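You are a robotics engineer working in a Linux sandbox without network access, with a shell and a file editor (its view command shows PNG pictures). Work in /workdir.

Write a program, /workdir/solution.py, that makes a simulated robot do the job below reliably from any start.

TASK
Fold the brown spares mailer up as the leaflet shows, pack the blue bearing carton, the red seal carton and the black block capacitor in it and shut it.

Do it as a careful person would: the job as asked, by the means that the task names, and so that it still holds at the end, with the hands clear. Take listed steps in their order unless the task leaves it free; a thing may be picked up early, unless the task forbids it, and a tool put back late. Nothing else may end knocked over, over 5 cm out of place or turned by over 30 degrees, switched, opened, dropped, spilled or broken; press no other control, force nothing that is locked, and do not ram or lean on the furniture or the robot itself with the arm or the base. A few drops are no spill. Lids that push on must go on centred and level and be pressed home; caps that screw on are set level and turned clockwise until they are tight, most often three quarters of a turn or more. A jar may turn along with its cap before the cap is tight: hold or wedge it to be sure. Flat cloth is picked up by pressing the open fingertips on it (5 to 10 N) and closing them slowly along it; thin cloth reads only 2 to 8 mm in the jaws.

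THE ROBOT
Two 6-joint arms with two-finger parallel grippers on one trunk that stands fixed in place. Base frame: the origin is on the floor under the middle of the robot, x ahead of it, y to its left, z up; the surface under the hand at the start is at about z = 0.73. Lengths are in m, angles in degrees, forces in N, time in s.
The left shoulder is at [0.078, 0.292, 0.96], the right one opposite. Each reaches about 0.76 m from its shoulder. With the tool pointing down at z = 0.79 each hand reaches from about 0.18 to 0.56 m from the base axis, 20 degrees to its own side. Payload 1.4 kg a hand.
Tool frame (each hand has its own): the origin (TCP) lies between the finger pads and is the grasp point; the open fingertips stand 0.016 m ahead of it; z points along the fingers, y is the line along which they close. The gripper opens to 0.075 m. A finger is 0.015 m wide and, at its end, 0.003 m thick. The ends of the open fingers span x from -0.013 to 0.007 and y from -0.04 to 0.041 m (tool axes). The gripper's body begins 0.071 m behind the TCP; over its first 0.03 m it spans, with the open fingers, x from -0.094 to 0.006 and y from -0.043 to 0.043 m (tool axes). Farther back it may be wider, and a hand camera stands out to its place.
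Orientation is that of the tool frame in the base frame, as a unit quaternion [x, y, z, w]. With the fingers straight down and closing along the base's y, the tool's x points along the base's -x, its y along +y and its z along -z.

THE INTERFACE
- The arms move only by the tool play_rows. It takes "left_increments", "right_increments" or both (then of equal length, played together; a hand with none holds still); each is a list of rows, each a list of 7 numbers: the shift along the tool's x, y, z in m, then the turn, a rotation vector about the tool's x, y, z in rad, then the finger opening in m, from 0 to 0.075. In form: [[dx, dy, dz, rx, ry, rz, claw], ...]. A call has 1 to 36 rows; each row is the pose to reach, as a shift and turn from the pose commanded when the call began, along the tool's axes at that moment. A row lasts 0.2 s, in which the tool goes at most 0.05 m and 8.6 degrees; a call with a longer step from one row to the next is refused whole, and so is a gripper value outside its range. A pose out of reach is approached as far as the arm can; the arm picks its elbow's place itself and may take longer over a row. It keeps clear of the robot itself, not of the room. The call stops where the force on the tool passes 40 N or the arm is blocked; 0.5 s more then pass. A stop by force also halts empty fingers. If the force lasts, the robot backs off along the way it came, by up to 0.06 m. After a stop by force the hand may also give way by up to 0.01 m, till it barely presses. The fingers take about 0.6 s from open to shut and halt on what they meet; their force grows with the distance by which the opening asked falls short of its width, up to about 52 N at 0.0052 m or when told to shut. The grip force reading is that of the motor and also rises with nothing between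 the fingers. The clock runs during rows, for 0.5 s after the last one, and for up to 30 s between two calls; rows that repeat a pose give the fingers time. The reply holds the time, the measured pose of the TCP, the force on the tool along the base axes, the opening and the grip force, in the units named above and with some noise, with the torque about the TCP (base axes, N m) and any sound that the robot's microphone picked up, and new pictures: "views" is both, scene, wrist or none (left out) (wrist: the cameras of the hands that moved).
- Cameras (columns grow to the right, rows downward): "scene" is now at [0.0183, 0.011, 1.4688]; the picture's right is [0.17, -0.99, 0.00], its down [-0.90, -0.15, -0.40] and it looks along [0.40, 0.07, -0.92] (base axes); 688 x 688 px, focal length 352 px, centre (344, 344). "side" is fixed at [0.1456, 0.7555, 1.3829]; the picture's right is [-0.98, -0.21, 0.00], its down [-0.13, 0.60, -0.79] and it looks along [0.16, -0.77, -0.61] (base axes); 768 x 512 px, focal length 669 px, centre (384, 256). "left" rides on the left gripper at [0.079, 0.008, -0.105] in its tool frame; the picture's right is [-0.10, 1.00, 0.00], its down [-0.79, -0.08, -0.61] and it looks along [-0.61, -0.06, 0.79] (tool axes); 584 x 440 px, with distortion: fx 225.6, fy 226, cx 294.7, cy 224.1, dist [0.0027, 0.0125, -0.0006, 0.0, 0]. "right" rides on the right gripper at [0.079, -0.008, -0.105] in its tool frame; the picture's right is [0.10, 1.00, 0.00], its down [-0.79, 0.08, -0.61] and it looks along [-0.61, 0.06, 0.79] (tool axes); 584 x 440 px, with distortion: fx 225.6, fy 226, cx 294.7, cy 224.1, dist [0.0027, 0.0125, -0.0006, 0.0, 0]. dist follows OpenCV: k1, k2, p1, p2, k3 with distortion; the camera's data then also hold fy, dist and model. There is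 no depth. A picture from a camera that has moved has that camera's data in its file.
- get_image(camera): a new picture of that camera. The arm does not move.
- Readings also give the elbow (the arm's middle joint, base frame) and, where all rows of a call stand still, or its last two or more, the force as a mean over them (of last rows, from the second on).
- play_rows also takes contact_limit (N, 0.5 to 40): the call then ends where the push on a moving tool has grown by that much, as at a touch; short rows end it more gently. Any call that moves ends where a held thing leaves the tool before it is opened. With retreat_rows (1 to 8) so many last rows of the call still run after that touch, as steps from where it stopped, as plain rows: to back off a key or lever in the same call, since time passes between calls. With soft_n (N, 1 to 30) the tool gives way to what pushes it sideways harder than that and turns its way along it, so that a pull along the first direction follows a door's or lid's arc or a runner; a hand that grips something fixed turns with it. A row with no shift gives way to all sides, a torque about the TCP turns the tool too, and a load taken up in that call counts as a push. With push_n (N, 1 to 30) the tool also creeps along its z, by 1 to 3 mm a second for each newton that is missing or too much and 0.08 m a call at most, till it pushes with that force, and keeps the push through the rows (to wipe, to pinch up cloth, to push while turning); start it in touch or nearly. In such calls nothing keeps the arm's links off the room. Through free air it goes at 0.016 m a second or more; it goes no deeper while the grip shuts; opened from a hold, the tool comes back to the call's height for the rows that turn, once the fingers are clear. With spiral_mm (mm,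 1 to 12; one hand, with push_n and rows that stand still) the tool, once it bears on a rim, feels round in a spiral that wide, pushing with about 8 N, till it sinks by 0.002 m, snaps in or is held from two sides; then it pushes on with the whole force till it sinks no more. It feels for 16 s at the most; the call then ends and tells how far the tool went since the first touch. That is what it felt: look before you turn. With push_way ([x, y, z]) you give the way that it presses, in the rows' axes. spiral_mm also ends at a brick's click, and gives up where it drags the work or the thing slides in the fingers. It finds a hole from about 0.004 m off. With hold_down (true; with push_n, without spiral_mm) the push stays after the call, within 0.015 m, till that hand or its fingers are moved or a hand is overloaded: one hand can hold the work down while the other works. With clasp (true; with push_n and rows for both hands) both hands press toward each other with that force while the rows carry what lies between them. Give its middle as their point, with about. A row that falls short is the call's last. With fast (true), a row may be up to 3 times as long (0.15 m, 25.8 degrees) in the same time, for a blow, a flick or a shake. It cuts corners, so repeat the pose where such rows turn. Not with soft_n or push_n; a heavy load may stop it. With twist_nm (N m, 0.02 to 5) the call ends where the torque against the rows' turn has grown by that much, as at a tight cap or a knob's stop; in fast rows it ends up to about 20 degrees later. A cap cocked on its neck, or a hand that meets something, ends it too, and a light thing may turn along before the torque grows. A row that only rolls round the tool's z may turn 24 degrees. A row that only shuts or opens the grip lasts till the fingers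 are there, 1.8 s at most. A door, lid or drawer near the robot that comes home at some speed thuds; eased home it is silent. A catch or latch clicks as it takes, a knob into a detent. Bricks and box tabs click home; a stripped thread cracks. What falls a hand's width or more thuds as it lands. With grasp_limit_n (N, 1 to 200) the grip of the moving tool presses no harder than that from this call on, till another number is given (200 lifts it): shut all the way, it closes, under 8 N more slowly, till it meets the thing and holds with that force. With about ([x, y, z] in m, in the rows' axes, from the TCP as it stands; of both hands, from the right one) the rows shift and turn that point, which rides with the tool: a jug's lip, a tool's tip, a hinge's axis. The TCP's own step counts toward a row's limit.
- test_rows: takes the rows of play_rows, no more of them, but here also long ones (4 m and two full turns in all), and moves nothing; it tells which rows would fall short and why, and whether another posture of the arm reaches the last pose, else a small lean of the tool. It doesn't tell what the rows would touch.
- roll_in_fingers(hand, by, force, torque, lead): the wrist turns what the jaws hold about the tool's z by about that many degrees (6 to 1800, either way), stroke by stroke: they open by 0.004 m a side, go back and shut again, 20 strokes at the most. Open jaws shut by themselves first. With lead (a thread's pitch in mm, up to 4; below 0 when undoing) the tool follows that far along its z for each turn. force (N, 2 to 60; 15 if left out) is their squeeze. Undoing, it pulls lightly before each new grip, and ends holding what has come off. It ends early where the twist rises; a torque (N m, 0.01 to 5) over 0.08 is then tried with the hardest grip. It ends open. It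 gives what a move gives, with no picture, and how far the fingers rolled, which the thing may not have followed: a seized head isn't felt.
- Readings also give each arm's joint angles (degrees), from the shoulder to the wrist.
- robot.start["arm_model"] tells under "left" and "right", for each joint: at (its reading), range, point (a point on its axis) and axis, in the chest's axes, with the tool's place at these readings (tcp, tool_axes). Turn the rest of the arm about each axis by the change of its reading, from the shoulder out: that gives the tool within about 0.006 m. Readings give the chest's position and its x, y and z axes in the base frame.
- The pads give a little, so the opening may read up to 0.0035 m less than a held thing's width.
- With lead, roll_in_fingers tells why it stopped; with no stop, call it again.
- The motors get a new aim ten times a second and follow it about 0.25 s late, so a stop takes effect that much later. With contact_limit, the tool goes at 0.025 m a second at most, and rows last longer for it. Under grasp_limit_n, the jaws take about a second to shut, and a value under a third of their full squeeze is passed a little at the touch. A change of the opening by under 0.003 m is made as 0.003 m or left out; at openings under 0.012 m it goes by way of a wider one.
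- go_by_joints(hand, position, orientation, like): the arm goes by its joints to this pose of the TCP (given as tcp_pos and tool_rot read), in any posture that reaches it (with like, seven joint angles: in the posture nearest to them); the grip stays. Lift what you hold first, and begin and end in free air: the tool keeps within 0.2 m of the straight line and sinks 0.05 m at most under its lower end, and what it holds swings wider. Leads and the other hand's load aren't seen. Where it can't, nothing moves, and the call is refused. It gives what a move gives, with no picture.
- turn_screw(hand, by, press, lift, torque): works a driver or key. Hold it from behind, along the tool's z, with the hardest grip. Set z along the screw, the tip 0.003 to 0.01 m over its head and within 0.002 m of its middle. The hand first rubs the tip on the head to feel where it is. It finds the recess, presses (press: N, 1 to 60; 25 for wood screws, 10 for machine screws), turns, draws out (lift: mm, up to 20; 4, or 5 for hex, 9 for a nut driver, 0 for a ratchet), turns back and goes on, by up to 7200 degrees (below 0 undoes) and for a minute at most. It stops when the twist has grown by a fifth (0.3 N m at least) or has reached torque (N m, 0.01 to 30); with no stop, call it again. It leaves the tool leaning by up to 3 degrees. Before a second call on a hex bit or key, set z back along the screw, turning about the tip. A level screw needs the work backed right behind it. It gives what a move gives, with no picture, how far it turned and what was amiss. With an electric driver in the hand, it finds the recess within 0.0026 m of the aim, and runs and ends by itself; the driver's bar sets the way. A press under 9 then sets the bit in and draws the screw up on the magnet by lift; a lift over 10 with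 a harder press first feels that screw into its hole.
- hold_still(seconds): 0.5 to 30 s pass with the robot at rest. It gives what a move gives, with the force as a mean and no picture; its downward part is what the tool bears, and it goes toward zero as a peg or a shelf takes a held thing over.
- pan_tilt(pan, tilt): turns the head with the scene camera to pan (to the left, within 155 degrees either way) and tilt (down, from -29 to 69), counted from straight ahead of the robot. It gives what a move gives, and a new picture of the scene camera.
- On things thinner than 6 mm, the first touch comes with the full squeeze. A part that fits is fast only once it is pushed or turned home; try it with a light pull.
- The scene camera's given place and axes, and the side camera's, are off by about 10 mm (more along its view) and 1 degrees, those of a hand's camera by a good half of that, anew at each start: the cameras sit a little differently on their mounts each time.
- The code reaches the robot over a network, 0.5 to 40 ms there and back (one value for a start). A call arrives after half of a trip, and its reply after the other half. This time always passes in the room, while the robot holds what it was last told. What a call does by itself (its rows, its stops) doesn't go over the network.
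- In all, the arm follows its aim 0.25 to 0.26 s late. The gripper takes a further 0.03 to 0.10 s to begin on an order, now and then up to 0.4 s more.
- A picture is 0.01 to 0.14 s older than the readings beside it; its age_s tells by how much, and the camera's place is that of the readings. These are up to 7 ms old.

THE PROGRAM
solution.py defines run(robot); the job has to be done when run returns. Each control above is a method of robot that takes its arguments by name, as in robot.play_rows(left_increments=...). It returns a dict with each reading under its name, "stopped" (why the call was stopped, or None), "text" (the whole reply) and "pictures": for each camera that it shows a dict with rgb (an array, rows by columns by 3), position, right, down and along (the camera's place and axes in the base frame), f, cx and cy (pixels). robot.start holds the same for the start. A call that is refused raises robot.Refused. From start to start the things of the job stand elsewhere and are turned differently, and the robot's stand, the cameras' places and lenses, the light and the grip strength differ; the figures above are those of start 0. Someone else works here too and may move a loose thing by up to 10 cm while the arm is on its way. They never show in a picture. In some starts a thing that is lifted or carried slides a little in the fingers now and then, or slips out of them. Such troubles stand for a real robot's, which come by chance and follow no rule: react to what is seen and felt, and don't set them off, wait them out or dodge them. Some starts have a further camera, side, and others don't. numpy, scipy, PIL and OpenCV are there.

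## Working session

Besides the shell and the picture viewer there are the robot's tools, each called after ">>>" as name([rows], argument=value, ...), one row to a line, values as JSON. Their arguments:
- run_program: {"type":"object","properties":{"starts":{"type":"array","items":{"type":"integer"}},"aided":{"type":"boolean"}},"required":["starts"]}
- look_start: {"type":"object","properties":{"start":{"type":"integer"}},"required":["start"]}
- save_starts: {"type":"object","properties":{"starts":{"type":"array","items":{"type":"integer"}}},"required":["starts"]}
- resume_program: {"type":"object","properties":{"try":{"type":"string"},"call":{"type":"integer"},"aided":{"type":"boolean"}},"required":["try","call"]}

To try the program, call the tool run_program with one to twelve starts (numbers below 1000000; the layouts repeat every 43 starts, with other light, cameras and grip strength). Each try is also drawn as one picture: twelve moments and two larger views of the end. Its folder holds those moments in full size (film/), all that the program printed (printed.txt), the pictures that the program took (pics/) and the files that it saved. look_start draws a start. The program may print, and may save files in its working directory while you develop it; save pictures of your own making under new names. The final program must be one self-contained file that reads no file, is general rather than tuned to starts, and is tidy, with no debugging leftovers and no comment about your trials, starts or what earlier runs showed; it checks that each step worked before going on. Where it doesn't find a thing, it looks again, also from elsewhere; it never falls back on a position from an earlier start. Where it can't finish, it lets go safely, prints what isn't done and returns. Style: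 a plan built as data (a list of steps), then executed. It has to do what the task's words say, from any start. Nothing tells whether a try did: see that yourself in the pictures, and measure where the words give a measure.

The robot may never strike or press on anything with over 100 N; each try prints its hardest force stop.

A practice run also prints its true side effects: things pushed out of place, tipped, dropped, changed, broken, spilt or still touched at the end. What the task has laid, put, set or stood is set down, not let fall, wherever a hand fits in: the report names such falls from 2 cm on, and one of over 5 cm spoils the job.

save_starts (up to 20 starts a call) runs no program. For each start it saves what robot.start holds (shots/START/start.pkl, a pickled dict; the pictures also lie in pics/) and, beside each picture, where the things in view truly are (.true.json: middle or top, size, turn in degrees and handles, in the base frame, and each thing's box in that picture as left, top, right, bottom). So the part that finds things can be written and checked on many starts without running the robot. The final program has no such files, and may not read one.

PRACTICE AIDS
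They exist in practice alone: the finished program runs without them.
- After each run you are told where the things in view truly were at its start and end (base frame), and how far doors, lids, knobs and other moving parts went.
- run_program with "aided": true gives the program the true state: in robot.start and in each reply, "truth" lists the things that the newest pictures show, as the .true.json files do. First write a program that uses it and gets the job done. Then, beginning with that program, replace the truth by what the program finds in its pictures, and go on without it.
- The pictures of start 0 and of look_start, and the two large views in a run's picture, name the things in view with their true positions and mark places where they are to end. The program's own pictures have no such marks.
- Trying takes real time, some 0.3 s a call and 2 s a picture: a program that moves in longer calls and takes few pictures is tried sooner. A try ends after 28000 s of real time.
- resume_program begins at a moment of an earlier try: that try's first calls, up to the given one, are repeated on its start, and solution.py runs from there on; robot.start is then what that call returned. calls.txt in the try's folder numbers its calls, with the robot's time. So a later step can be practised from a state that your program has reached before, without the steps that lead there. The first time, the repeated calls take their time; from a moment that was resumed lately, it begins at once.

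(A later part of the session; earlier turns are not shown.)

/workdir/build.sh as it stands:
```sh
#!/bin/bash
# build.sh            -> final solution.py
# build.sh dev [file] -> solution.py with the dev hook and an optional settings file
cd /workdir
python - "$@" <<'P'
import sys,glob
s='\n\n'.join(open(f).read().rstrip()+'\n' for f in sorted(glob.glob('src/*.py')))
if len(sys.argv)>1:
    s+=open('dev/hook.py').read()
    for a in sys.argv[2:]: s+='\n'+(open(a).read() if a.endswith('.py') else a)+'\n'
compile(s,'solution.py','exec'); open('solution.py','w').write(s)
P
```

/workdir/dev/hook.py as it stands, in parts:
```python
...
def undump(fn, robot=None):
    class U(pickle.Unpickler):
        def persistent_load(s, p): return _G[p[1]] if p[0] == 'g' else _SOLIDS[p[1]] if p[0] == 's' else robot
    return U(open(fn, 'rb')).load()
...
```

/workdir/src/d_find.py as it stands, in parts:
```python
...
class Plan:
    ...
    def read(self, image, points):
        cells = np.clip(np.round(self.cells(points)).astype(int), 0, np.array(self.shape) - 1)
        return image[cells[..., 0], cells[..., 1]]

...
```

```bash
cd /workdir; cat src/f_job.py
```

```text
# ---------------------------------------------------------------- the job

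WORK, SWING = on_bench(385, 0, -90), on_bench(310, 0, -90)
MIDDLE = np.array([0, 55.0, 0])
DOWN = axes(-UP, np.array([-1.0, 0, 0]))
OPEN, SLACK, HARD, GENTLE = 75, 24, 200, 9
PACK_TILT, GRIP_TILTS = 30, (30, 15, 0, 38, 45, -15, -30, 52, -40)
OPEN_BOX = {"front": 90, "back": 90, **{(name, side): 90 for name in ("front ear", "back ear", "outer", "top", "inner") for side in SIDES}}
LOOKOUTS = (((270, 330, 970), 0.55), ((250, 130, 975), 0.5), ((420, 250, 945), 0.38))
TOUCHES = [(side * x, y) for side in SIDES for x, y in ((193, 0), (125, 0), (55, 0), (60, -83), (60, 83), (55, 170), (45, 240))]
CALIBRATION_POSES = (((150, -40, 150), 0, (0, 0, 0)), ((170, 0, 130), 0, (0, 0, 90)), ((100, -50, 100), 0, (30, 0, 90)),
                     ((130, 40, 110), 0, (52, 25, 0)), ((200, 0, 80), 0, (52, 0, 0)), ((130, 14, 100), 38, (0, 0, 0)),
                     ((70, 50, 130), 0, (70, 0, 90)), ((110, -70, 100), 0, (32, 0, 60)))


def ready(side):
    return placed((270, -270 * side, 930), DOWN)


def aside(side):
    return placed((270, -330 * side, 970), DOWN)


def raised(T, height):
    return shift(z=height) @ T


def walls(frame, angles):
    return [(PANELS[name].solid, frame @ T, 22) for name, T in unfold(angles).items()
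            if apply(T, PANELS[name].solid.corners)[:, 2].max() > 10]


def apart(A, B):
    """The distance and the angle between two poses."""
    return norm((A - B)[:3, 3]), norm(turn_of(inv(A) @ B))


class Bench:
    """What is where on the bench, and how to get the blank and the parts into place."""

    def __init__(self, robot):
        self.arms = Arms(robot)
        self.frame, self.angles = WORK, dict.fromkeys(PANELS, 0.0)
        self.places, self.holds = {}, {}
        self.attempt = 0
        self.plan = whole_bench(5)
        self.top = self.clear = np.zeros(self.plan.shape, bool)

    def at(self, side, point, R, force=None, offset=TIP):
        """A tool pose given in the mailer's frame, pushing with a force."""
        T = self.frame @ placed(point, R, offset)
        return T if force is None else loaded(side, T, self.frame[:3, :3] @ force, offset)

    def go(self, side, *waypoints, **options):
        return self.arms.move({side: waypoints}, **options)

    def settle(self, side, T, opening):
        """Goes to a pose in free air and makes up for what the joints' friction leaves."""
        self.go(side, (T, opening), dwell=1)
        for _ in range(2):
            miss = (T - self.arms.tool(side))[:3, 3]
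            if 1.5 < norm(miss) < 12:
                self.go(side, shift(*miss) @ self.arms.aim(side), dwell=1)

    def both(self, path, **options):
        return self.arms.move({side: path(side) for side in SIDES}, **options)

    def close(self, side, limit=HARD):
        """Shuts the fingers till they rest, and returns their opening."""
        for _ in range(5):
            self.go(side, 0, grasp_limit_n=limit, may_stop=True)
            if self.arms.squeeze(side) > 0.5 * min(limit, 30) or self.arms.opening(side) < 1:
                break
        return self.arms.opening(side)

    def press(self, side, force):
        """Bears down with a force, going by what is felt."""
        for _ in range(3):
            missing = force - self.arms.force(side)[2]
            if abs(missing) > 2.5:
                self.go(side, loaded(side, self.arms.aim(side), -missing * UP), dwell=1, may_stop=True)

    def views(self, cameras=(SCENE, *SIDES)):
        return [self.arms.view(camera) for camera in cameras]

    def free(self, side, T, opening, things=()):
        """Whether an arm can take a pose without touching the robot's beam or the things."""
        if spare(side, T) < 5:
            return False
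        points = np.vstack([apply(P, solid.points) for solid, P in arm_solids(side, T, opening)])
        return BEAM.gap(np.eye(4), points) > 15 and all(solid.gap(P, points) > gap for solid, P, gap in things)

    def free_way(self, side, poses, opening, things):
        """Whether an arm is free all the way from pose to pose."""
        steps = (between(A, B, share) for A, B in zip(poses, poses[1:])
                 for share in np.linspace(0, 1, 2 + int(max(np.divide(apart(A, B), (25, 10)))))[1:-1])
        return all(self.free(side, T, opening, things) for T in chain(poses, steps))

    def withdraw(self, side):
        """A hand lets go and backs away."""
        T = self.arms.tool(side)
        self.holds.pop(side, None)
        self.go(side, (T, self.arms.opening(side)), may_stop=True)
        if self.arms.squeeze(side) > 3 or self.arms.opening(side) < 15:
            self.go(side, min(self.arms.opening(side) + 38, OPEN), grasp_limit_n=HARD, may_stop=True)
        if T[2, 3] < BENCH + 170:
            self.go(side, raised(T @ shift(z=-80), 30), speed=100, may_stop=True)
        self.go(side, ready(side), may_stop=True)

    def recover(self):
        for side in SIDES:
            if side not in self.holds:
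                self.withdraw(side)

    def let_go(self):
        for side in SIDES:
            self.withdraw(side)

    # ---- looking round

    def find_blank(self):
        self.both(lambda side: [(aside(side), OPEN)], grasp_limit_n=HARD)
        for pan, tilt in ((0, 58), (-20, 55), (20, 55), (0, 45)):
            self.arms.call("pan_tilt", pan=pan, tilt=tilt)
            self.arms.hues.clear()
            frame = find_blank(self.arms.view(SCENE))
            if frame is not None:
                self.frame = frame
                return
        raise Failed("the blank is not to be seen")

    def calibrate(self):
        """Looks at the blank from many postures, to learn where hands and cameras really are."""
        calibration = self.arms.calibration
        views = self.views()
        for (x, y, z), tilt, lean in CALIBRATION_POSES:
            self.both(lambda side: [WORK @ placed((side * x, y, z), rx(tilt) @ leaning(side, *lean))], dwell=2)
            views += self.views(SIDES)
        self.both(lambda side: [aside(side)], dwell=2)
        views += self.views([SCENE])
        before, after = find_blank(views[0]), find_blank(views[-1])
        expect(before is not None and after is not None, "the blank is not to be seen")
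        expect(max(apart(before, after)) < 3, "the blank was moved")
        calibration.frames.append(after)
        earlier = list(calibration.sightings)
        for search in (40, 0):
            calibration.sightings = list(earlier)
            for view in views:
                view.pose = calibration.camera(view.camera, view.given, view.reading)
                seen_from, fit = sight_blank(view, calibration.frames[-1], search * (view.camera != SCENE))
                if fit.share > 0.45 and fit.support > 25:
                    calibration.add(view, seen_from, fit.covariance)
            misses = calibration.solve()[len(earlier):]
        self.frame = calibration.frames[-1]
        for camera in CAMERAS:
            self.arms.hues[camera] = measure_hues([view for view in views if view.camera == camera], self.frame)
        expect((misses < 2.5).sum() >= 14, "the pictures of the blank do not agree")

    def find_parts(self, parts):
        """Finds parts anywhere on the bench, from other postures if need be.  Returns the views."""
        found, taken = dict.fromkeys(parts, (0, None)), []
        for (x, y, z), enough in LOOKOUTS:
            self.both(lambda side: [placed((x, -y * side, z), DOWN)], dwell=2)
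            views = self.views()
            taken += views
            found.update({part: max(best, part.search(views), key=lambda pair: pair[0]) for part, best in found.items() if best[0] < enough})
            missing = [part for part, (score, _) in found.items() if score < enough]
            if not missing:
                self.places.update({part: place for part, (_, place) in found.items()})
                return taken
        raise Failed(f"the {missing[0].name} is not to be seen")

    def survey(self):
        """Finds the parts and maps the bench top."""
        plan, views = self.plan, self.find_parts(PARTS)
        bare = np.any([(view.benchness(colours) > 0.75) & shown for view in views
                       for colours, shown in [view.plan(plan.grid)]], axis=0)
        bare = cv2.medianBlur(bare.astype(np.uint8), 3)
        _, labels, stats, _ = cv2.connectedComponentsWithStats(cv2.morphologyEx(bare, cv2.MORPH_OPEN, np.ones((3, 3))))
        points = plan.grid[(labels > 0) & (stats[labels, cv2.CC_STAT_AREA] * plan.step ** 2 > 2e4)][:, :2]
        expect(len(points), "the bench is not to be seen")
        ours = plan.mask(footprint(self.frame) + [part.footprint(T) for part, T in self.places.items()], 15)
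        self.top = plan.mask([points[ConvexHull(points).vertices]])
        self.clear = self.top & (ours | (bare > 0))

    def span(self):
        """From where to where the bench is clear straight ahead of the robot."""
        ahead, xs = np.abs(self.plan.y[0]) < 140, self.plan.x[:, 0]
        edge = xs[(self.top[:, ahead].mean(1) > 0.5).argmax()]
        return edge, xs[((self.clear[:, ahead].mean(1) < 0.65) & (xs > edge + 300) | (xs == xs[-1])).argmax()]

    # ---- the parts

    def obstacles(self, but=None):
        """The bodies that stand on the bench, each with its pose and the gap to keep from it."""
        return [(part.solid, T, 7) for part, T in self.places.items() if part is not but] + walls(self.frame, self.angles)

    def grips(self, part, place, any_way=False):
        """The ways in which the part's hand can take it, as a pose in the part's frame and a width, the easiest
        first.  To be packed, it must be taken squarely across its first size with the hand at the packing tilt."""
        side, things = part.side, self.obstacles(part) + ([] if any_way else walls(WORK, OPEN_BOX))
        for askew, tilt in product((0, 12, -12), GRIP_TILTS) if any_way else [(0, PACK_TILT)]:
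            grips = [(placed((0, 0, 2.5 + 6.5 * abs(sind(tilt))), rz(yaw + askew) @ rx(tilt) @ leaning(side)), part.size[yaw // 90 % 2])
                     for yaw in range(0, 360, 90 if any_way else part.period)]
            for grip, width in sorted(grips, key=lambda pair: apart(ready(side), place @ pair[0])[1]):
                if self.free_way(side, [place @ grip, raised(place @ grip, 70), ready(side)], width + SLACK, things):
                    yield grip, width

    def handy(self, part, place):
        return next(self.grips(part, place), None) is not None

    def take(self, part, any_way=False):
        """Picks a part up, looking for it from just above or, where glare hides it, from afar.  Returns the grip."""
        side, confirmed = part.side, False
        for _ in range(4):
            place = self.places[part]
            grip, width = next(self.grips(part, place, any_way), (None, 0))
            expect(width, f"the {part.name} lies where the hand cannot take it")
            self.go(side, (raised(place @ grip, 70), width + SLACK), dwell=2)
            seen = part.sight(*self.views([side]), place)
            if seen is None and confirmed:
                break
            if seen is None:
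                self.go(side, ready(side))
                self.find_parts([part])
                confirmed = apart(place, self.places[part])[0] < 10
                continue
            turned = wrap(yaw_of(seen) - yaw_of(place), part.period)
            self.places[part] = on_bench(*seen[:2, 3], yaw_of(place) + turned)
            if apart(place, seen)[0] < 15 and abs(turned) < 12:
                break
        else:
            raise Failed(f"the {part.name} is not where it was seen")
        T = self.places[part] @ grip
        self.settle(side, raised(T, 32), width + SLACK)
        down = self.go(side, raised(self.arms.aim(side), -32), speed=25, contact_limit=6, may_stop=True)
        opening = self.close(side, GENTLE) if down or self.arms.tool(side)[2, 3] < T[2, 3] + 4 else 0
        if not any(-4 < opening - size < 4 + 3 * any_way for size in (width, part.size[2])):
            self.go(side, width + SLACK)
            self.go(side, raised(T, 70))
            raise Failed(f"the hand missed the {part.name}")
        return grip

    def carry(self, part, *waypoints, **options):
        opening = self.arms.opening(part.side)
        done = self.go(part.side, *waypoints, may_stop=True, laden=True, **options)
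        expect((done or "contact_limit" in options) and self.arms.opening(part.side) > opening - 7, f"the {part.name} slipped out")
        return done

    def room(self, part):
        """Where on the bench a part is out of the way of all that happens to the blank."""
        plan, frames = self.plan, self.drag_path() + [on_bench(x, 0, -90) for x in (310, 350, 385)]
        swept = [shape for frame in frames for shape in footprint(frame)] + [np.array(oblong(345, 445, -320, 320))]
        return ~plan.mask(swept, 50) & (-part.side * plan.y > 205) & (np.hypot(plan.x - 60, plan.y + 300 * part.side) < 560)

    def ways_aside(self, part, grip):
        """Places where a part is in nobody's way and handy for packing, the best first, each with the way there."""
        side, plan, start = part.side, self.plan, self.places[part]
        others = plan.mask([other.footprint(T) for other, T in self.places.items() if other is not part])
        crowding = np.maximum(60 - plan.distance(~self.clear), 0) * 2 + np.maximum(80 - plan.distance(others), 0) * 2
        cost = (np.hypot(plan.x - start[0, 3], plan.y - start[1, 3]) * 0.1 + crowding + 2 * plan.distance(self.room(part))
                + np.maximum(np.abs(np.hypot(plan.x - 60, plan.y + 300 * side) - 410) - 110, 0))

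        def takeable(place):
            """The other parts that can be taken while this one lies at a place: squarely, if their turn has been."""
            self.places[part] = place
            parts = {other for other, T in self.places.items() if other is not part
                     and next(self.grips(other, T, any_way=PARTS.index(other) > PARTS.index(part)), None)}
            self.places[part] = start
            return parts

        before = takeable(shift(x=-1000))
        for i, turned in product(np.argsort(cost, axis=None)[:900:6], (0, 45, -45, 90, -90)):
            x, y = plan.x.flat[i], plan.y.flat[i]
            place = on_bench(x, y, atan2d(y + 300 * side, x - 60) - atan2d(*-grip[1::-1, 0]) + turned)
            way = [raised(between(start, place, share) @ grip, 35) for share in np.linspace(0, 1, 5)]
            if (self.free(side, place @ grip, OPEN, self.obstacles(part)) and self.handy(part, place)
                    and self.free_way(side, way[1:] + [raised(place @ grip, 70), ready(side)], OPEN, walls(self.frame, self.angles))
                    and takeable(place) >= before):
                yield place, way

    def move_aside(self, part):
        """Puts a part where it is in nobody's way and handy for packing, unless it lies so already."""
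        side = part.side
        if self.plan.read(self.plan.distance(self.room(part)), self.places[part][:3, 3]) < 12 and self.handy(part, self.places[part]):
            return
        grip = self.take(part, any_way=True)
        place, way = next(self.ways_aside(part, grip), (self.places[part], []))
        self.carry(part, *way, raised(place @ grip, 10), speed=120)
        self.places[part] = place
        self.go(side, place @ grip, speed=25, contact_limit=4, may_stop=True)
        self.go(side, self.arms.opening(side) + SLACK)
        self.go(side, raised(place @ grip, 70), ready(side))
        expect(way, f"there is no room for the {part.name}")

    # ---- squaring the blank

    def goal(self):
        return on_bench(np.clip(self.span()[0] + 75, 365, 410), 0, -90)

    def drag_path(self):
        """Poses of the blank on its way to where it is folded, short of what stands behind it."""
        start, goal = (T @ shift(*MIDDLE) for T in (self.frame, self.goal()))
        distance, angle = apart(start, goal)
        path = [between(start, goal, share) @ shift(*-MIDDLE) for share in np.linspace(0, 1, 2 + int(max(distance / 25, angle / 9)))]
        limit = max(self.span()[1] - 15, *(np.vstack(footprint(T))[:, 0].max() for T in (path[0], path[-1])))
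        return [shift(x=min(0, limit - np.vstack(footprint(T))[:, 0].max())) @ T for T in path]

    def drag_ways(self, side, path):
        """For each place where a hand may press on the blank, its poses for as far as it can follow the path."""
        things, inland = self.obstacles(), self.plan.distance(~self.top)
        for point in TOUCHES:
            way = (placed(p, WORK[:3, :3] @ rx(np.interp(p[0], (350, 620), (0, 35))) @ leaning(side, 20))
                   for p in (apply(T, (*point, CARD)) for T in path))
            yield list(takewhile(lambda T: self.plan.read(inland, apply(T, TIP)) > 10 and self.free(side, T, 0, things), way))

    def best_drag(self, path):
        """The ways of both hands that get the blank farthest along its path."""
        def abreast(poses):
            return poses[0][1, 3] - poses[1][1, 3] > 130

        pairs = (list(takewhile(abreast, zip(*ways))) for ways in product(*(self.drag_ways(side, path) for side in SIDES)))
        best = max(pairs, key=lambda pair: len(pair) and len(pair) - abs(apart(*pair[0])[0] - 270) / 150)
        expect(len(best) > 1, "the hands cannot drag the blank")
        return dict(zip(SIDES, zip(*best)))

    def drag(self, ways):
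        """Both hands press on the blank and take it along, correcting their lag and their push at each waypoint."""
        def onward(side, a, b):
            A, B = ways[side][a], ways[side][b]
            catch_up = shift(*np.clip(0.7 * (A - self.arms.tool(side))[:2, 3], -12, 12))
            return [loaded(side, catch_up @ B @ inv(A) @ self.arms.aim(side), 0.8 * (self.arms.force(side)[2] - 8) * UP)]

        self.both(lambda side: [(raised(ways[side][0], 60), 0), raised(ways[side][0], 10)])
        self.both(lambda side: [ways[side][0]], speed=30)
        stops = [0, 0, *range(len(ways[LEFT])), -1, -1]
        for a, b in zip(stops, stops[1:]):
            if not self.both(lambda side: onward(side, a, b), speed=80, may_stop=True):
                break
        self.both(lambda side: [self.arms.tool(side), raised(self.arms.tool(side), 60)], speed=80)

    def find_flat(self):
        """Finds the flat blank anew."""
        views = self.views()
        frame = find_blank(views[0])
        expect(frame is not None, "the blank is not to be seen")
        fit = EdgeFit(views, lambda v: (frame @ nudge((v[0], v[1], 0, 0, 0, v[2])), self.angles), (10, 10, 3), (8, 5, 4, 4))
        self.frame = fit.frame

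    def square_blank(self):
        """Drags the blank with the fingertips to the middle of the bench, its lid away from the robot."""
        for slack in (1, 1, 1, 1, 1.25, 1.5, 1.75, 2):
            self.both(lambda side: [aside(side)], dwell=1)
            self.find_flat()
            distance, angle = apart(self.frame, self.goal())
            if distance < 12 * slack and angle < 4 * slack:
                return
            self.drag(self.best_drag(self.drag_path()))
        raise Failed("the blank does not stay where it is dragged")
```

```bash
cd /workdir; sed -n 272,342p src/g_fold.py; ./build.sh dev "VERBOSE=lambda i: False"; python - <<'P'
exec(open('/workdir/tools/off.py').read())
for s in (19,20,21): print(s, undump(f'runs/120_start219/state_{s}.pkl')[1])
P
```

```text
        self.note("hard")
        self.locate({"back": 8}, [{"back": angle} for angle in (55, 70)])
        upright = self.angles["back"] > 84
        self.angles["back"] = self.angles["back"] if upright else 68
        expect(upright, "the back wall did not come upright")
        self.holds[side] = "ears"
        self.leave_front(-side)

    # ---- the side walls

    def flap(self, side, x, z, lean, opening=0, tilt=0):
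        """The hand with its inner finger against the side flap."""
        R = rx(tilt) @ leaning(side, lean)
        return self.at(side, (side * x, -4, z), R, offset=(0, side * (opening / 2 + 1.5) * (opening > 0), 16)), opening

    def jaws(self, side, z, opening, press=0):
        """The hand astride a side wall."""
        return self.at(side, (side * 90, -4, z), rx(25) @ leaning(side), -press * UP), opening

    def clear_wing(self, side):
        """Bends the lid's wing back a little, out of the way of the side flap."""
        name, R = ("wing", side), leaning(side, 50, 45)
        _, y, z = spot(name, self.angles, (side * 128, 172, 0))
        if y < HALF_DEPTH + 4 or self.attempt:
            depth = HALF_DEPTH + 38 + 4 * self.attempt
            outside = self.at(side, (side * 198, 0, z + 25), R)
            self.go(side, (outside, 0), self.at(side, (side * 124, y - 22, z), R))
            self.go(side, self.at(side, (side * 114, depth, z), R, (0, 2, 0)), dwell=2, speed=80)
            self.note("pushed")
            self.go(side, self.at(side, (side * 160, depth - 15, z + 5), R), outside)
            self.angles[name] = -6
            self.locate({name: 6, "lid": 4})

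    def lift_flap(self, side):
        """Tips the blank to get a finger under the side flap, and lifts the flap against the ears."""
        held = self.arms.tool(-side)
        tipped = raised(self.frame @ about(ry(-side * 12), (-side * HALF_WIDTH, 0, 0)) @ inv(self.frame) @ held, 12)
        self.arms.move({-side: [held, tipped], side: [self.flap(side, 280, 120, 52), self.flap(side, 260, 14, 52)]})
        self.go(side, self.flap(side, 197, 14, 52))
        self.note("under")
        self.arms.move({-side: [loaded(-side, held, -8 * UP)], side: [self.flap(side, 192, 24, 52)]}, speed=60)
        moved = apply(self.arms.tool(-side), TIP) - apply(held, TIP)
        expect(moved[2] < 3.5 and self.arms.opening(-side) > 0.8, "the box slipped in the fingers")
        self.frame, self.angles["outer", side] = shift(*moved[:2]) @ self.frame, 45
        way = [self.flap(side, *row) for row in ((180, 58, 52), (155, 88, 48, 20, 7), (122, 104, 35, 50, 17), (90, 106, 22, OPEN, 25))]
        for part in (way[:2], way[2:3], way[3:]):
            self.go(side, *part, speed=60, dwell=1, may_stop=True)
            self.note("raised")
            if norm(self.arms.force(side)) > 11:
                self.go(side, *way[1::-1], speed=80)
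                raise Failed("the side flap caught on something")

    def roll_side(self, side):
        """Stands a side flap up, rolls it over the ears and presses its tab home."""
        def mark(angle):
            return (*self.flap(side, HALF_WIDTH + 2 - 42 * sind(angle), WALL_TOP + 2 + 42 * cosd(angle), 22 - angle / 5, OPEN, 25),
                    -3 * np.array([side * cosd(angle), 0, sind(angle)]))

        clicks = self.arms.clicks
        if self.attempt:
            self.hold_anew(-side)
        self.clear_wing(side)
        self.lift_flap(side)
        self.stroke(side, [mark(angle) for angle in (22, 48, 72, 96)], [self.jaws(side, *row) for row in ((49, 68), (38, 58), (25, 52), (11, 48))])
        self.note("over")
        self.angles.update({("top", side): 50, ("inner", side): 50})
        if self.close(side) > 4 * CARD:
            self.go(side, OPEN, dwell=2)
        self.pinch(side, 3 * CARD, "side wall")
        for opening in (10.2, 9.7, 10.7, 10.0, 9.4, 10.4):
            if self.arms.clicks == clicks:
19 351
20 370
21 388
```

>>> resume_program(try="120_start219", call=351, aided=true)

```text
start 219: the program ran to its end; ended at 653 s after 120 calls; force stops 0; side effects: none; picture: runs/121_start219/film.png
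truly, at the start (base frame, m): brown spares mailer middle [0.472, 0.034, 0.731], turned 43.0 degrees; blue bearing carton middle [0.61, 0.291, 0.738], turned 53.0 degrees; brown spares mailer inside top [0.469, 0.037, 0.733], turned 43.0 degrees; red seal carton middle [0.694, 0.228, 0.74], turned 86.0 degrees; black block capacitor middle [0.423, -0.204, 0.739], turned 60.0 degrees; brown spares mailer left inner wall middle [0.329, -0.097, 0.731], turned to -0.0 degrees (shut 90.0, open 0.0); brown spares mailer left wall top middle [0.354, -0.074, 0.731], turned to -0.0 degrees (shut 90.0, open 0.0); brown spares mailer left outer wall middle [0.38, -0.05, 0.731], turned to -0.0 degrees (shut 90.0, open 0.0); brown spares mailer tuck flap middle [0.308, 0.213, 0.731], turned to -0.0 degrees (shut 90.0, open 0.0); brown spares mailer left front ear middle [0.444, -0.102, 0.731], turned to -0.0 degrees (shut 90.0, open 0.0); brown spares mailer lid middle [0.361, 0.155, 0.731], turned to -0.0 degrees (shut 90.0, open 0.0); brown spares mailer left back ear middle [0.334, 0.018, 0.731], turned to 0.0 degrees (shut 90.0, open 0.0); brown spares mailer right lid wing middle [0.438, 0.226, 0.731], turned to 0.0 degrees (shut 90.0, open 0.0); brown spares mailer left lid wing middle [0.284, 0.084, 0.731], turned to -0.0 degrees (shut 90.0, open 0.0); brown spares mailer back wall middle [0.416, 0.095, 0.731], turned to -0.0 degrees (shut 90.0, open 0.0); brown spares mailer right back ear middle [0.5, 0.17, 0.731], turned to 0.0 degrees (shut 90.0, open 0.0)
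truly, at the end (base frame, m): brown spares mailer middle [0.383, 0.004, 0.731], turned -88.0 degrees; blue bearing carton middle [0.377, 0.05, 0.741], turned 91.0 degrees; brown spares mailer inside top [0.387, 0.005, 0.733], turned -88.0 degrees; red seal carton middle [0.379, 0.006, 0.743], turned 90.0 degrees; brown spares mailer right wall top middle [0.386, -0.086, 0.795], turned to 79.8 degrees (shut 90.0, open 0.0); brown spares mailer left wall top middle [0.38, 0.095, 0.795], turned to 79.7 degrees (shut 90.0, open 0.0); brown spares mailer right front ear middle [0.357, -0.087, 0.762], turned to 89.5 degrees (shut 90.0, open 0.0); brown spares mailer left front ear middle [0.35, 0.094, 0.762], turned to 89.5 degrees (shut 90.0, open 0.0); brown spares mailer right outer wall middle [0.386, -0.089, 0.763], turned to 89.6 degrees (shut 90.0, open 0.0); brown spares mailer right inner wall middle [0.386, -0.082, 0.765], turned to 99.4 degrees (shut 90.0, open 0.0); brown spares mailer left outer wall middle [0.38, 0.098, 0.763], turned to 89.6 degrees (shut 90.0, open 0.0); brown spares mailer right lid wing middle [0.387, -0.072, 0.77], turned to 103.2 degrees (shut 90.0, open 0.0); brown spares mailer left inner wall middle [0.38, 0.091, 0.765], turned to 99.6 degrees (shut 90.0, open 0.0); brown spares mailer left lid wing middle [0.382, 0.083, 0.77], turned to 99.7 degrees (shut 90.0, open 0.0); brown spares mailer right back ear middle [0.414, -0.085, 0.761], turned to 89.5 degrees (shut 90.0, open 0.0); brown spares mailer left back ear middle [0.408, 0.095, 0.761], turned to 89.5 degrees (shut 90.0, open 0.0)
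truly, parts that move: brown spares mailer left inner wall turns from 90 (shut) to 0 (open) degrees: -0 at the start, -0 to 110.7 on the way, 99.6 at the end; brown spares mailer left wall top turns from 90 (shut) to 0 (open) degrees: -0 at the start, -0.1 to 98.1 on the way, 79.7 at the end; brown spares mailer left outer wall turns from 90 (shut) to 0 (open) degrees: -0 at the start, -5.1 to 90.4 on the way, 89.6 at the end; brown spares mailer tuck flap turns from 90 (shut) to 0 (open) degrees: -0 at the start, -0 to 153.8 on the way, 88.1 at the end; brown spares mailer left front ear turns from 90 (shut) to 0 (open) degrees: -0 at the start, -0 to 172 on the way, 89.5 at the end; brown spares mailer lid turns from 90 (shut) to 0 (open) degrees: -0 at the start, -0.8 to 91.5 on the way, 91.5 at the end; brown spares mailer left back ear turns from 90 (shut) to 0 (open) degrees: 0 at the start, -0.2 to 169 on the way, 89.5 at the end; brown spares mailer right lid wing turns from 90 (shut) to 0 (open) degrees: 0 at the start, 0 to 172 on the way, 103.2 at the end
resume 120_start219/state_19.pkl 19
   blu inside 0.55 [-43.    0.6] 91
   red inside 0.52 [ 5. -1.] 95
   bla inside 0.45 [43.   3.3] -180
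UNDONE []
```

>>> run_program(starts=[227,228,229,230,231,232,233,234,235,236,237,238], aided=false)

```text
start 227: the program ran to its end; ended at 592 s after 439 calls; force stops 0; side effects: none; picture: runs/122_start227/film.png
truly, at the start (base frame, m): brown spares mailer middle [0.318, -0.105, 0.731], turned -105.0 degrees; blue bearing carton middle [0.243, 0.119, 0.738], turned 60.0 degrees; brown spares mailer inside top [0.322, -0.106, 0.733], turned -105.0 degrees; red seal carton middle [0.56, 0.214, 0.74], turned -97.0 degrees; black block capacitor middle [0.472, -0.365, 0.739], turned 151.0 degrees; brown spares mailer right outer wall middle [0.285, -0.226, 0.731], turned to -0.0 degrees (shut 90.0, open 0.0); brown spares mailer front wall middle [0.238, -0.083, 0.731], turned to 0.0 degrees (shut 90.0, open 0.0); brown spares mailer right front ear middle [0.21, -0.192, 0.731], turned to -0.0 degrees (shut 90.0, open 0.0); brown spares mailer back wall middle [0.398, -0.127, 0.731], turned to -0.0 degrees (shut 90.0, open 0.0); brown spares mailer right wall top middle [0.276, -0.259, 0.731], turned to -0.0 degrees (shut 90.0, open 0.0); brown spares mailer right back ear middle [0.367, -0.235, 0.731], turned to 0.0 degrees (shut 90.0, open 0.0); brown spares mailer right inner wall middle [0.267, -0.292, 0.731], turned to -0.0 degrees (shut 90.0, open 0.0); brown spares mailer left front ear middle [0.269, 0.025, 0.731], turned to -0.0 degrees (shut 90.0, open 0.0); brown spares mailer left outer wall middle [0.351, 0.016, 0.731], turned to -0.0 degrees (shut 90.0, open 0.0); brown spares mailer left inner wall middle [0.369, 0.082, 0.731], turned to -0.0 degrees (shut 90.0, open 0.0); brown spares mailer left wall top middle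 [0.36, 0.049, 0.731], turned to -0.0 degrees (shut 90.0, open 0.0)
truly, at the end (base frame, m): brown spares mailer middle [0.39, -0.027, 0.731], turned -91.0 degrees; blue bearing carton middle [0.392, 0.02, 0.741], turned -5.0 degrees; brown spares mailer inside top [0.394, -0.027, 0.733], turned -91.0 degrees; red seal carton middle [0.392, -0.026, 0.743], turned -95.0 degrees; black block capacitor middle [0.391, -0.075, 0.742], turned -179.0 degrees; brown spares mailer right wall top middle [0.388, -0.117, 0.795], turned to 80.7 degrees (shut 90.0, open 0.0); brown spares mailer left wall top middle [0.392, 0.063, 0.795], turned to 80.2 degrees (shut 90.0, open 0.0); brown spares mailer right front ear middle [0.359, -0.117, 0.762], turned to 89.5 degrees (shut 90.0, open 0.0); brown spares mailer left front ear middle [0.362, 0.064, 0.762], turned to 89.5 degrees (shut 90.0, open 0.0); brown spares mailer right outer wall middle [0.388, -0.121, 0.763], turned to 89.6 degrees (shut 90.0, open 0.0); large former block middle [0.32, 0.44, 0.736], turned -8.0 degrees; brown spares mailer right inner wall middle [0.388, -0.114, 0.765], turned to 98.6 degrees (shut 90.0, open 0.0); brown spares mailer left outer wall middle [0.392, 0.066, 0.763], turned to 89.6 degrees (shut 90.0, open 0.0); brown spares mailer right lid wing middle [0.39, -0.104, 0.77], turned to 103.2 degrees (shut 90.0, open 0.0); brown spares mailer left inner wall middle [0.392, 0.059, 0.765], turned to 99.0 degrees (shut 90.0, open 0.0); brown spares mailer left lid wing middle [0.393, 0.051, 0.77], turned to 98.9 degrees (shut 90.0, open 0.0)
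truly, parts that move: brown spares mailer right outer wall turns from 90 (shut) to 0 (open) degrees: -0 at the start, -0 to 90.4 on the way, 89.6 at the end; brown spares mailer front wall turns from 90 (shut) to 0 (open) degrees: 0 at the start, -25.5 to 89.5 on the way, 89.2 at the end; brown spares mailer right front ear turns from 90 (shut) to 0 (open) degrees: -0 at the start, -0 to 172 on the way, 89.5 at the end; brown spares mailer back wall turns from 90 (shut) to 0 (open) degrees: -0 at the start, -0 to 137.9 on the way, 91.2 at the end; brown spares mailer right wall top turns from 90 (shut) to 0 (open) degrees: -0 at the start, -0.1 to 98.2 on the way, 80.7 at the end; brown spares mailer right back ear turns from 90 (shut) to 0 (open) degrees: 0 at the start, 0 to 168.2 on the way, 89.4 at the end; brown spares mailer right inner wall turns from 90 (shut) to 0 (open) degrees: -0 at the start, -0 to 111.1 on the way, 98.6 at the end; brown spares mailer left front ear turns from 90 (shut) to 0 (open) degrees: -0 at the start, -0 to 171.2 on the way, 89.5 at the end
   blu inside 0.46 [-41.   -1.4] 91
   red inside 0.50 [ 5. -1.] 175
   bla inside 0.44 [45.  -0.7] -180
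UNDONE []

start 228: the program ran to its end; ended at 574 s after 428 calls; force stops 0; side effects: none; picture: runs/122_start228/film.png
truly, at the start (base frame, m): brown spares mailer middle [0.37, 0.033, 0.731], turned -99.0 degrees; blue bearing carton middle [0.542, 0.305, 0.738], turned -162.0 degrees; brown spares mailer inside top [0.374, 0.032, 0.733], turned -99.0 degrees; red seal carton middle [0.301, 0.429, 0.74], turned 136.0 degrees; black block capacitor middle [0.464, -0.184, 0.739], turned 17.0 degrees; brown spares mailer left front ear middle [0.308, 0.157, 0.731], turned to -0.0 degrees (shut 90.0, open 0.0); brown spares mailer left inner wall middle [0.401, 0.224, 0.731], turned to -0.0 degrees (shut 90.0, open 0.0); brown spares mailer left wall top middle [0.396, 0.19, 0.731], turned to -0.0 degrees (shut 90.0, open 0.0); brown spares mailer left outer wall middle [0.39, 0.156, 0.731], turned to -0.0 degrees (shut 90.0, open 0.0); brown spares mailer left back ear middle [0.468, 0.13, 0.731], turned to 0.0 degrees (shut 90.0, open 0.0); brown spares mailer front wall middle [0.288, 0.046, 0.731], turned to 0.0 degrees (shut 90.0, open 0.0); brown spares mailer back wall middle [0.452, 0.019, 0.731], turned to -0.0 degrees (shut 90.0, open 0.0); brown spares mailer right inner wall middle [0.338, -0.159, 0.731], turned to -0.0 degrees (shut 90.0, open 0.0); brown spares mailer left lid wing middle [0.549, 0.109, 0.731], turned to 0.0 degrees (shut 90.0, open 0.0); brown spares mailer right wall top middle [0.343, -0.125, 0.731], turned to -0.0 degrees (shut 90.0, open 0.0); brown spares mailer right front ear middle [0.271, -0.065, 0.731], turned to -0.0 degrees (shut 90.0, open 0.0)
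truly, at the end (base frame, m): brown spares mailer middle [0.375, -0.005, 0.731], turned -87.0 degrees; blue bearing carton middle [0.369, 0.041, 0.741], turned -176.0 degrees; brown spares mailer inside top [0.379, -0.005, 0.733], turned -87.0 degrees; red seal carton middle [0.375, -0.002, 0.743], turned 178.0 degrees; black block capacitor middle [0.373, -0.05, 0.742], turned 3.0 degrees; brown spares mailer right wall top middle [0.38, -0.095, 0.795], turned to 80.1 degrees (shut 90.0, open 0.0); brown spares mailer left wall top middle [0.369, 0.085, 0.795], turned to 80.6 degrees (shut 90.0, open 0.0); brown spares mailer right front ear middle [0.351, -0.097, 0.762], turned to 89.5 degrees (shut 90.0, open 0.0); brown spares mailer right outer wall middle [0.38, -0.098, 0.763], turned to 89.6 degrees (shut 90.0, open 0.0); brown spares mailer left front ear middle [0.34, 0.083, 0.762], turned to 89.5 degrees (shut 90.0, open 0.0); brown spares mailer right inner wall middle [0.38, -0.091, 0.765], turned to 99.1 degrees (shut 90.0, open 0.0); brown spares mailer left outer wall middle [0.369, 0.088, 0.763], turned to 89.6 degrees (shut 90.0, open 0.0); brown spares mailer right lid wing middle [0.381, -0.082, 0.77], turned to 103.2 degrees (shut 90.0, open 0.0); brown spares mailer left inner wall middle [0.369, 0.081, 0.765], turned to 98.7 degrees (shut 90.0, open 0.0); brown spares mailer left lid wing middle [0.371, 0.073, 0.769], turned to 98.8 degrees (shut 90.0, open 0.0); brown spares mailer right back ear middle [0.408, -0.093, 0.761], turned to 89.5 degrees (shut 90.0, open 0.0)
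truly, parts that move: brown spares mailer left front ear turns from 90 (shut) to 0 (open) degrees: -0 at the start, -0 to 171.8 on the way, 89.5 at the end; brown spares mailer left inner wall turns from 90 (shut) to 0 (open) degrees: -0 at the start, -0 to 111.2 on the way, 98.7 at the end; brown spares mailer left wall top turns from 90 (shut) to 0 (open) degrees: -0 at the start, -0 to 98.1 on the way, 80.6 at the end; brown spares mailer left outer wall turns from 90 (shut) to 0 (open) degrees: -0 at the start, -5 to 90.4 on the way, 89.6 at the end; brown spares mailer left back ear turns from 90 (shut) to 0 (open) degrees: 0 at the start, -0.6 to 170.7 on the way, 89.5 at the end; brown spares mailer front wall turns from 90 (shut) to 0 (open) degrees: 0 at the start, -27.6 to 89.9 on the way, 89.2 at the end; brown spares mailer back wall turns from 90 (shut) to 0 (open) degrees: -0 at the start, -0 to 138.9 on the way, 91.2 at the end; brown spares mailer right inner wall turns from 90 (shut) to 0 (open) degrees: -0 at the start, -0 to 111.7 on the way, 99.1 at the end
   blu inside 0.55 [-43.   -1.4] 91
   red inside 0.43 [ 1. -1.] 176
   bla inside 0.43 [43.  -0.4] 176
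UNDONE []

start 229: the program ran to its end; ended at 636 s after 469 calls; force stops 0; side effects: none; picture: runs/122_start229/film.png
truly, at the start (base frame, m): brown spares mailer middle [0.374, 0.055, 0.731], turned -68.0 degrees; blue bearing carton middle [0.268, 0.365, 0.738], turned -29.0 degrees; brown spares mailer inside top [0.378, 0.056, 0.733], turned -68.0 degrees; red seal carton middle [0.443, 0.317, 0.74], turned -168.0 degrees; black block capacitor middle [0.356, -0.275, 0.739], turned -87.0 degrees; brown spares mailer left wall top middle [0.315, 0.203, 0.731], turned to -0.0 degrees (shut 90.0, open 0.0); brown spares mailer left inner wall middle [0.303, 0.235, 0.731], turned to -0.0 degrees (shut 90.0, open 0.0); brown spares mailer front wall middle [0.297, 0.024, 0.731], turned to 0.0 degrees (shut 90.0, open 0.0); brown spares mailer left outer wall middle [0.328, 0.171, 0.731], turned to -0.0 degrees (shut 90.0, open 0.0); brown spares mailer left back ear middle [0.408, 0.189, 0.731], turned to 0.0 degrees (shut 90.0, open 0.0); brown spares mailer right front ear middle [0.339, -0.08, 0.731], turned to -0.0 degrees (shut 90.0, open 0.0); brown spares mailer left front ear middle [0.257, 0.129, 0.731], turned to -0.0 degrees (shut 90.0, open 0.0); brown spares mailer right outer wall middle [0.42, -0.061, 0.731], turned to -0.0 degrees (shut 90.0, open 0.0); brown spares mailer left lid wing middle [0.488, 0.213, 0.731], turned to 0.0 degrees (shut 90.0, open 0.0); brown spares mailer back wall middle [0.451, 0.085, 0.731], turned to -0.0 degrees (shut 90.0, open 0.0); brown spares mailer right wall top middle [0.433, -0.094, 0.731], turned to -0.0 degrees (shut 90.0, open 0.0)
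truly, at the end (base frame, m): brown spares mailer middle [0.381, -0.007, 0.731], turned -86.0 degrees; blue bearing carton middle [0.376, 0.036, 0.741], turned 2.0 degrees; black block capacitor middle [0.382, -0.054, 0.742], turned -177.0 degrees; brown spares mailer right wall top middle [0.387, -0.097, 0.795], turned to 79.8 degrees (shut 90.0, open 0.0); brown spares mailer left wall top middle [0.376, 0.083, 0.795], turned to 79.9 degrees (shut 90.0, open 0.0); brown spares mailer left front ear middle [0.346, 0.081, 0.762], turned to 89.5 degrees (shut 90.0, open 0.0); brown spares mailer right outer wall middle [0.387, -0.101, 0.763], turned to 89.6 degrees (shut 90.0, open 0.0); brown spares mailer right inner wall middle [0.387, -0.094, 0.765], turned to 99.4 degrees (shut 90.0, open 0.0); brown spares mailer left outer wall middle [0.375, 0.086, 0.763], turned to 89.6 degrees (shut 90.0, open 0.0); brown spares mailer right lid wing middle [0.388, -0.084, 0.77], turned to 103.2 degrees (shut 90.0, open 0.0); brown spares mailer left inner wall middle [0.376, 0.079, 0.765], turned to 99.3 degrees (shut 90.0, open 0.0); brown spares mailer left lid wing middle [0.378, 0.071, 0.769], turned to 98.8 degrees (shut 90.0, open 0.0); brown spares mailer right back ear middle [0.415, -0.096, 0.761], turned to 89.5 degrees (shut 90.0, open 0.0); brown spares mailer left back ear middle [0.404, 0.084, 0.761], turned to 89.5 degrees (shut 90.0, open 0.0); large former block middle [0.32, 0.49, 0.736], turned -8.0 degrees; brown spares mailer front wall middle [0.33, -0.011, 0.763], turned to 89.2 degrees (shut 90.0, open 0.0)
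truly, parts that move: brown spares mailer left wall top turns from 90 (shut) to 0 (open) degrees: -0 at the start, -0.1 to 98.1 on the way, 79.9 at the end; brown spares mailer left inner wall turns from 90 (shut) to 0 (open) degrees: -0 at the start, -0 to 111 on the way, 99.3 at the end; brown spares mailer front wall turns from 90 (shut) to 0 (open) degrees: 0 at the start, -26.2 to 90.9 on the way, 89.2 at the end; brown spares mailer left outer wall turns from 90 (shut) to 0 (open) degrees: -0 at the start, -4.9 to 90.4 on the way, 89.6 at the end; brown spares mailer left back ear turns from 90 (shut) to 0 (open) degrees: 0 at the start, 0 to 170.1 on the way, 89.5 at the end; brown spares mailer right front ear turns from 90 (shut) to 0 (open) degrees: -0 at the start, -0 to 171.8 on the way, 89.5 at the end; brown spares mailer left front ear turns from 90 (shut) to 0 (open) degrees: -0 at the start, -0 to 171.8 on the way, 89.5 at the end; brown spares mailer right outer wall turns from 90 (shut) to 0 (open) degrees: -0 at the start, -0 to 90.4 on the way, 89.6 at the end
4 [45-56] FAIL 369,56,-69 :: move the red seal carton aside: the red seal carton slipped out
4 [62-74] FAIL 369,56,-69 :: move the red seal carton aside: the hand missed the red seal carton
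   blu inside 0.61 [-41.    0.9] 90
   red inside 0.58 [5. 1.] 175
   bla inside 0.46 [43.   1.3] -175
   [436] REACH left  row 1 (row 1: the arm can't take that pose from this posture; short by 0.0 m and 4.0 degrees)
UNDONE []

start 230: the program ran to its end; ended at 650 s after 478 calls; force stops 0; side effects: none; picture: runs/122_start230/film.png
truly, at the start (base frame, m): brown spares mailer middle [0.435, -0.141, 0.731], turned -131.0 degrees; blue bearing carton middle [0.668, 0.012, 0.738], turned 7.0 degrees; brown spares mailer inside top [0.438, -0.143, 0.733], turned -131.0 degrees; red seal carton middle [0.475, 0.2, 0.74], turned -75.0 degrees; black block capacitor middle [0.521, -0.442, 0.739], turned 116.0 degrees; brown spares mailer right outer wall middle [0.353, -0.235, 0.731], turned to -0.0 degrees (shut 90.0, open 0.0); brown spares mailer right wall top middle [0.33, -0.262, 0.731], turned to -0.0 degrees (shut 90.0, open 0.0); brown spares mailer right front ear middle [0.299, -0.173, 0.731], turned to -0.0 degrees (shut 90.0, open 0.0); brown spares mailer right inner wall middle [0.308, -0.287, 0.731], turned to -0.0 degrees (shut 90.0, open 0.0); brown spares mailer right back ear middle [0.423, -0.279, 0.731], turned to 0.0 degrees (shut 90.0, open 0.0); brown spares mailer front wall middle [0.372, -0.087, 0.731], turned to 0.0 degrees (shut 90.0, open 0.0); brown spares mailer back wall middle [0.498, -0.195, 0.731], turned to -0.0 degrees (shut 90.0, open 0.0); large former block middle [0.42, 0.39, 0.736], turned -8.0 degrees; brown spares mailer right lid wing middle [0.491, -0.327, 0.731], turned to 0.0 degrees (shut 90.0, open 0.0); small former block middle [0.43, 0.49, 0.736], turned 8.0 degrees; brown spares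 mailer lid middle [0.559, -0.248, 0.731], turned to -0.0 degrees (shut 90.0, open 0.0)
truly, at the end (base frame, m): brown spares mailer middle [0.376, -0.003, 0.731], turned -87.0 degrees; blue bearing carton middle [0.373, 0.041, 0.741], turned 3.0 degrees; brown spares mailer inside top [0.38, -0.003, 0.733], turned -87.0 degrees; red seal carton middle [0.378, -0.002, 0.743], turned -91.0 degrees; black block capacitor middle [0.379, -0.049, 0.742], turned -178.0 degrees; brown spares mailer right wall top middle [0.381, -0.093, 0.795], turned to 80.4 degrees (shut 90.0, open 0.0); brown spares mailer left wall top middle [0.371, 0.087, 0.795], turned to 80.0 degrees (shut 90.0, open 0.0); brown spares mailer right front ear middle [0.352, -0.094, 0.762], turned to 89.5 degrees (shut 90.0, open 0.0); brown spares mailer left front ear middle [0.342, 0.086, 0.762], turned to 89.5 degrees (shut 90.0, open 0.0); brown spares mailer right outer wall middle [0.381, -0.096, 0.763], turned to 89.6 degrees (shut 90.0, open 0.0); brown spares mailer left outer wall middle [0.371, 0.091, 0.763], turned to 89.6 degrees (shut 90.0, open 0.0); brown spares mailer right inner wall middle [0.381, -0.089, 0.765], turned to 98.8 degrees (shut 90.0, open 0.0); brown spares mailer left inner wall middle [0.372, 0.084, 0.765], turned to 99.2 degrees (shut 90.0, open 0.0); brown spares mailer left lid wing middle [0.373, 0.076, 0.769], turned to 98.0 degrees (shut 90.0, open 0.0); brown spares mailer right lid wing middle [0.382, -0.079, 0.77], turned to 103.2 degrees (shut 90.0, open 0.0); large former block middle [0.42, 0.39, 0.736], turned -8.0 degrees
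truly, parts that move: brown spares mailer right outer wall turns from 90 (shut) to 0 (open) degrees: -0 at the start, -0 to 90.4 on the way, 89.6 at the end; brown spares mailer right wall top turns from 90 (shut) to 0 (open) degrees: -0 at the start, -0.1 to 98.2 on the way, 80.4 at the end; brown spares mailer right front ear turns from 90 (shut) to 0 (open) degrees: -0 at the start, -0 to 172 on the way, 89.5 at the end; brown spares mailer right inner wall turns from 90 (shut) to 0 (open) degrees: -0 at the start, -0 to 110.9 on the way, 98.8 at the end; brown spares mailer right back ear turns from 90 (shut) to 0 (open) degrees: 0 at the start, 0 to 169.5 on the way, 89.4 at the end; brown spares mailer front wall turns from 90 (shut) to 0 (open) degrees: 0 at the start, -27.8 to 89.6 on the way, 89.2 at the end; brown spares mailer back wall turns from 90 (shut) to 0 (open) degrees: -0 at the start, -0 to 139.2 on the way, 91.2 at the end; brown spares mailer right lid wing turns from 90 (shut) to 0 (open) degrees: 0 at the start, 0 to 172 on the way, 103.2 at the end
   blu inside 0.59 [-41.    0.9] 90
   red inside 0.53 [7. 1.] 95
   bla inside 0.32 [43.   1.2] 175
UNDONE []

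start 231: the program ran to its end; ended at 630 s after 472 calls; force stops 0; side effects: none; picture: runs/122_start231/film.png
truly, at the start (base frame, m): brown spares mailer middle [0.317, -0.139, 0.731], turned -74.0 degrees; blue bearing carton middle [0.428, 0.222, 0.738], turned 84.0 degrees; brown spares mailer inside top [0.32, -0.138, 0.733], turned -74.0 degrees; red seal carton middle [0.425, 0.124, 0.74], turned 28.0 degrees; black block capacitor middle [0.57, -0.366, 0.739], turned -55.0 degrees; brown spares mailer right outer wall middle [0.351, -0.259, 0.731], turned to -0.0 degrees (shut 90.0, open 0.0); brown spares mailer left inner wall middle [0.263, 0.048, 0.731], turned to -0.0 degrees (shut 90.0, open 0.0); brown spares mailer left wall top middle [0.273, 0.015, 0.731], turned to -0.0 degrees (shut 90.0, open 0.0); brown spares mailer right wall top middle [0.361, -0.292, 0.731], turned to -0.0 degrees (shut 90.0, open 0.0); brown spares mailer right back ear middle [0.426, -0.224, 0.731], turned to 0.0 degrees (shut 90.0, open 0.0); brown spares mailer left back ear middle [0.364, -0.008, 0.731], turned to 0.0 degrees (shut 90.0, open 0.0); brown spares mailer left outer wall middle [0.282, -0.019, 0.731], turned to -0.0 degrees (shut 90.0, open 0.0); brown spares mailer right inner wall middle [0.37, -0.325, 0.731], turned to -0.0 degrees (shut 90.0, open 0.0); brown spares mailer right front ear middle [0.269, -0.269, 0.731], turned to -0.0 degrees (shut 90.0, open 0.0); brown spares mailer back wall middle [0.397, -0.116, 0.731], turned to -0.0 degrees (shut 90.0, open 0.0); brown spares mailer left lid wing middle [0.446, 0.008, 0.731], turned to 0.0 degrees (shut 90.0, open 0.0)
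truly, at the end (base frame, m): brown spares mailer middle [0.378, 0.009, 0.731], turned -85.0 degrees; blue bearing carton middle [0.369, 0.055, 0.741], turned 94.0 degrees; brown spares mailer inside top [0.382, 0.01, 0.733], turned -85.0 degrees; black block capacitor middle [0.379, -0.035, 0.742], turned 4.0 degrees; large former block middle [0.32, 0.39, 0.736], turned -8.0 degrees; brown spares mailer right wall top middle [0.385, -0.081, 0.795], turned to 79.0 degrees (shut 90.0, open 0.0); brown spares mailer left wall top middle [0.37, 0.099, 0.795], turned to 80.0 degrees (shut 90.0, open 0.0); brown spares mailer right front ear middle [0.356, -0.083, 0.762], turned to 89.5 degrees (shut 90.0, open 0.0); brown spares mailer left front ear middle [0.341, 0.097, 0.762], turned to 89.5 degrees (shut 90.0, open 0.0); brown spares mailer right outer wall middle [0.385, -0.084, 0.763], turned to 89.7 degrees (shut 90.0, open 0.0); brown spares mailer left outer wall middle [0.37, 0.103, 0.763], turned to 89.6 degrees (shut 90.0, open 0.0); brown spares mailer right inner wall middle [0.384, -0.077, 0.765], turned to 100.3 degrees (shut 90.0, open 0.0); brown spares mailer left inner wall middle [0.371, 0.095, 0.765], turned to 99.3 degrees (shut 90.0, open 0.0); brown spares mailer right lid wing middle [0.385, -0.067, 0.77], turned to 103.2 degrees (shut 90.0, open 0.0); brown spares mailer left lid wing middle [0.373, 0.088, 0.769], turned to 98.4 degrees (shut 90.0, open 0.0); brown spares mailer right back ear middle [0.413, -0.078, 0.761], turned to 89.5 degrees (shut 90.0, open 0.0)
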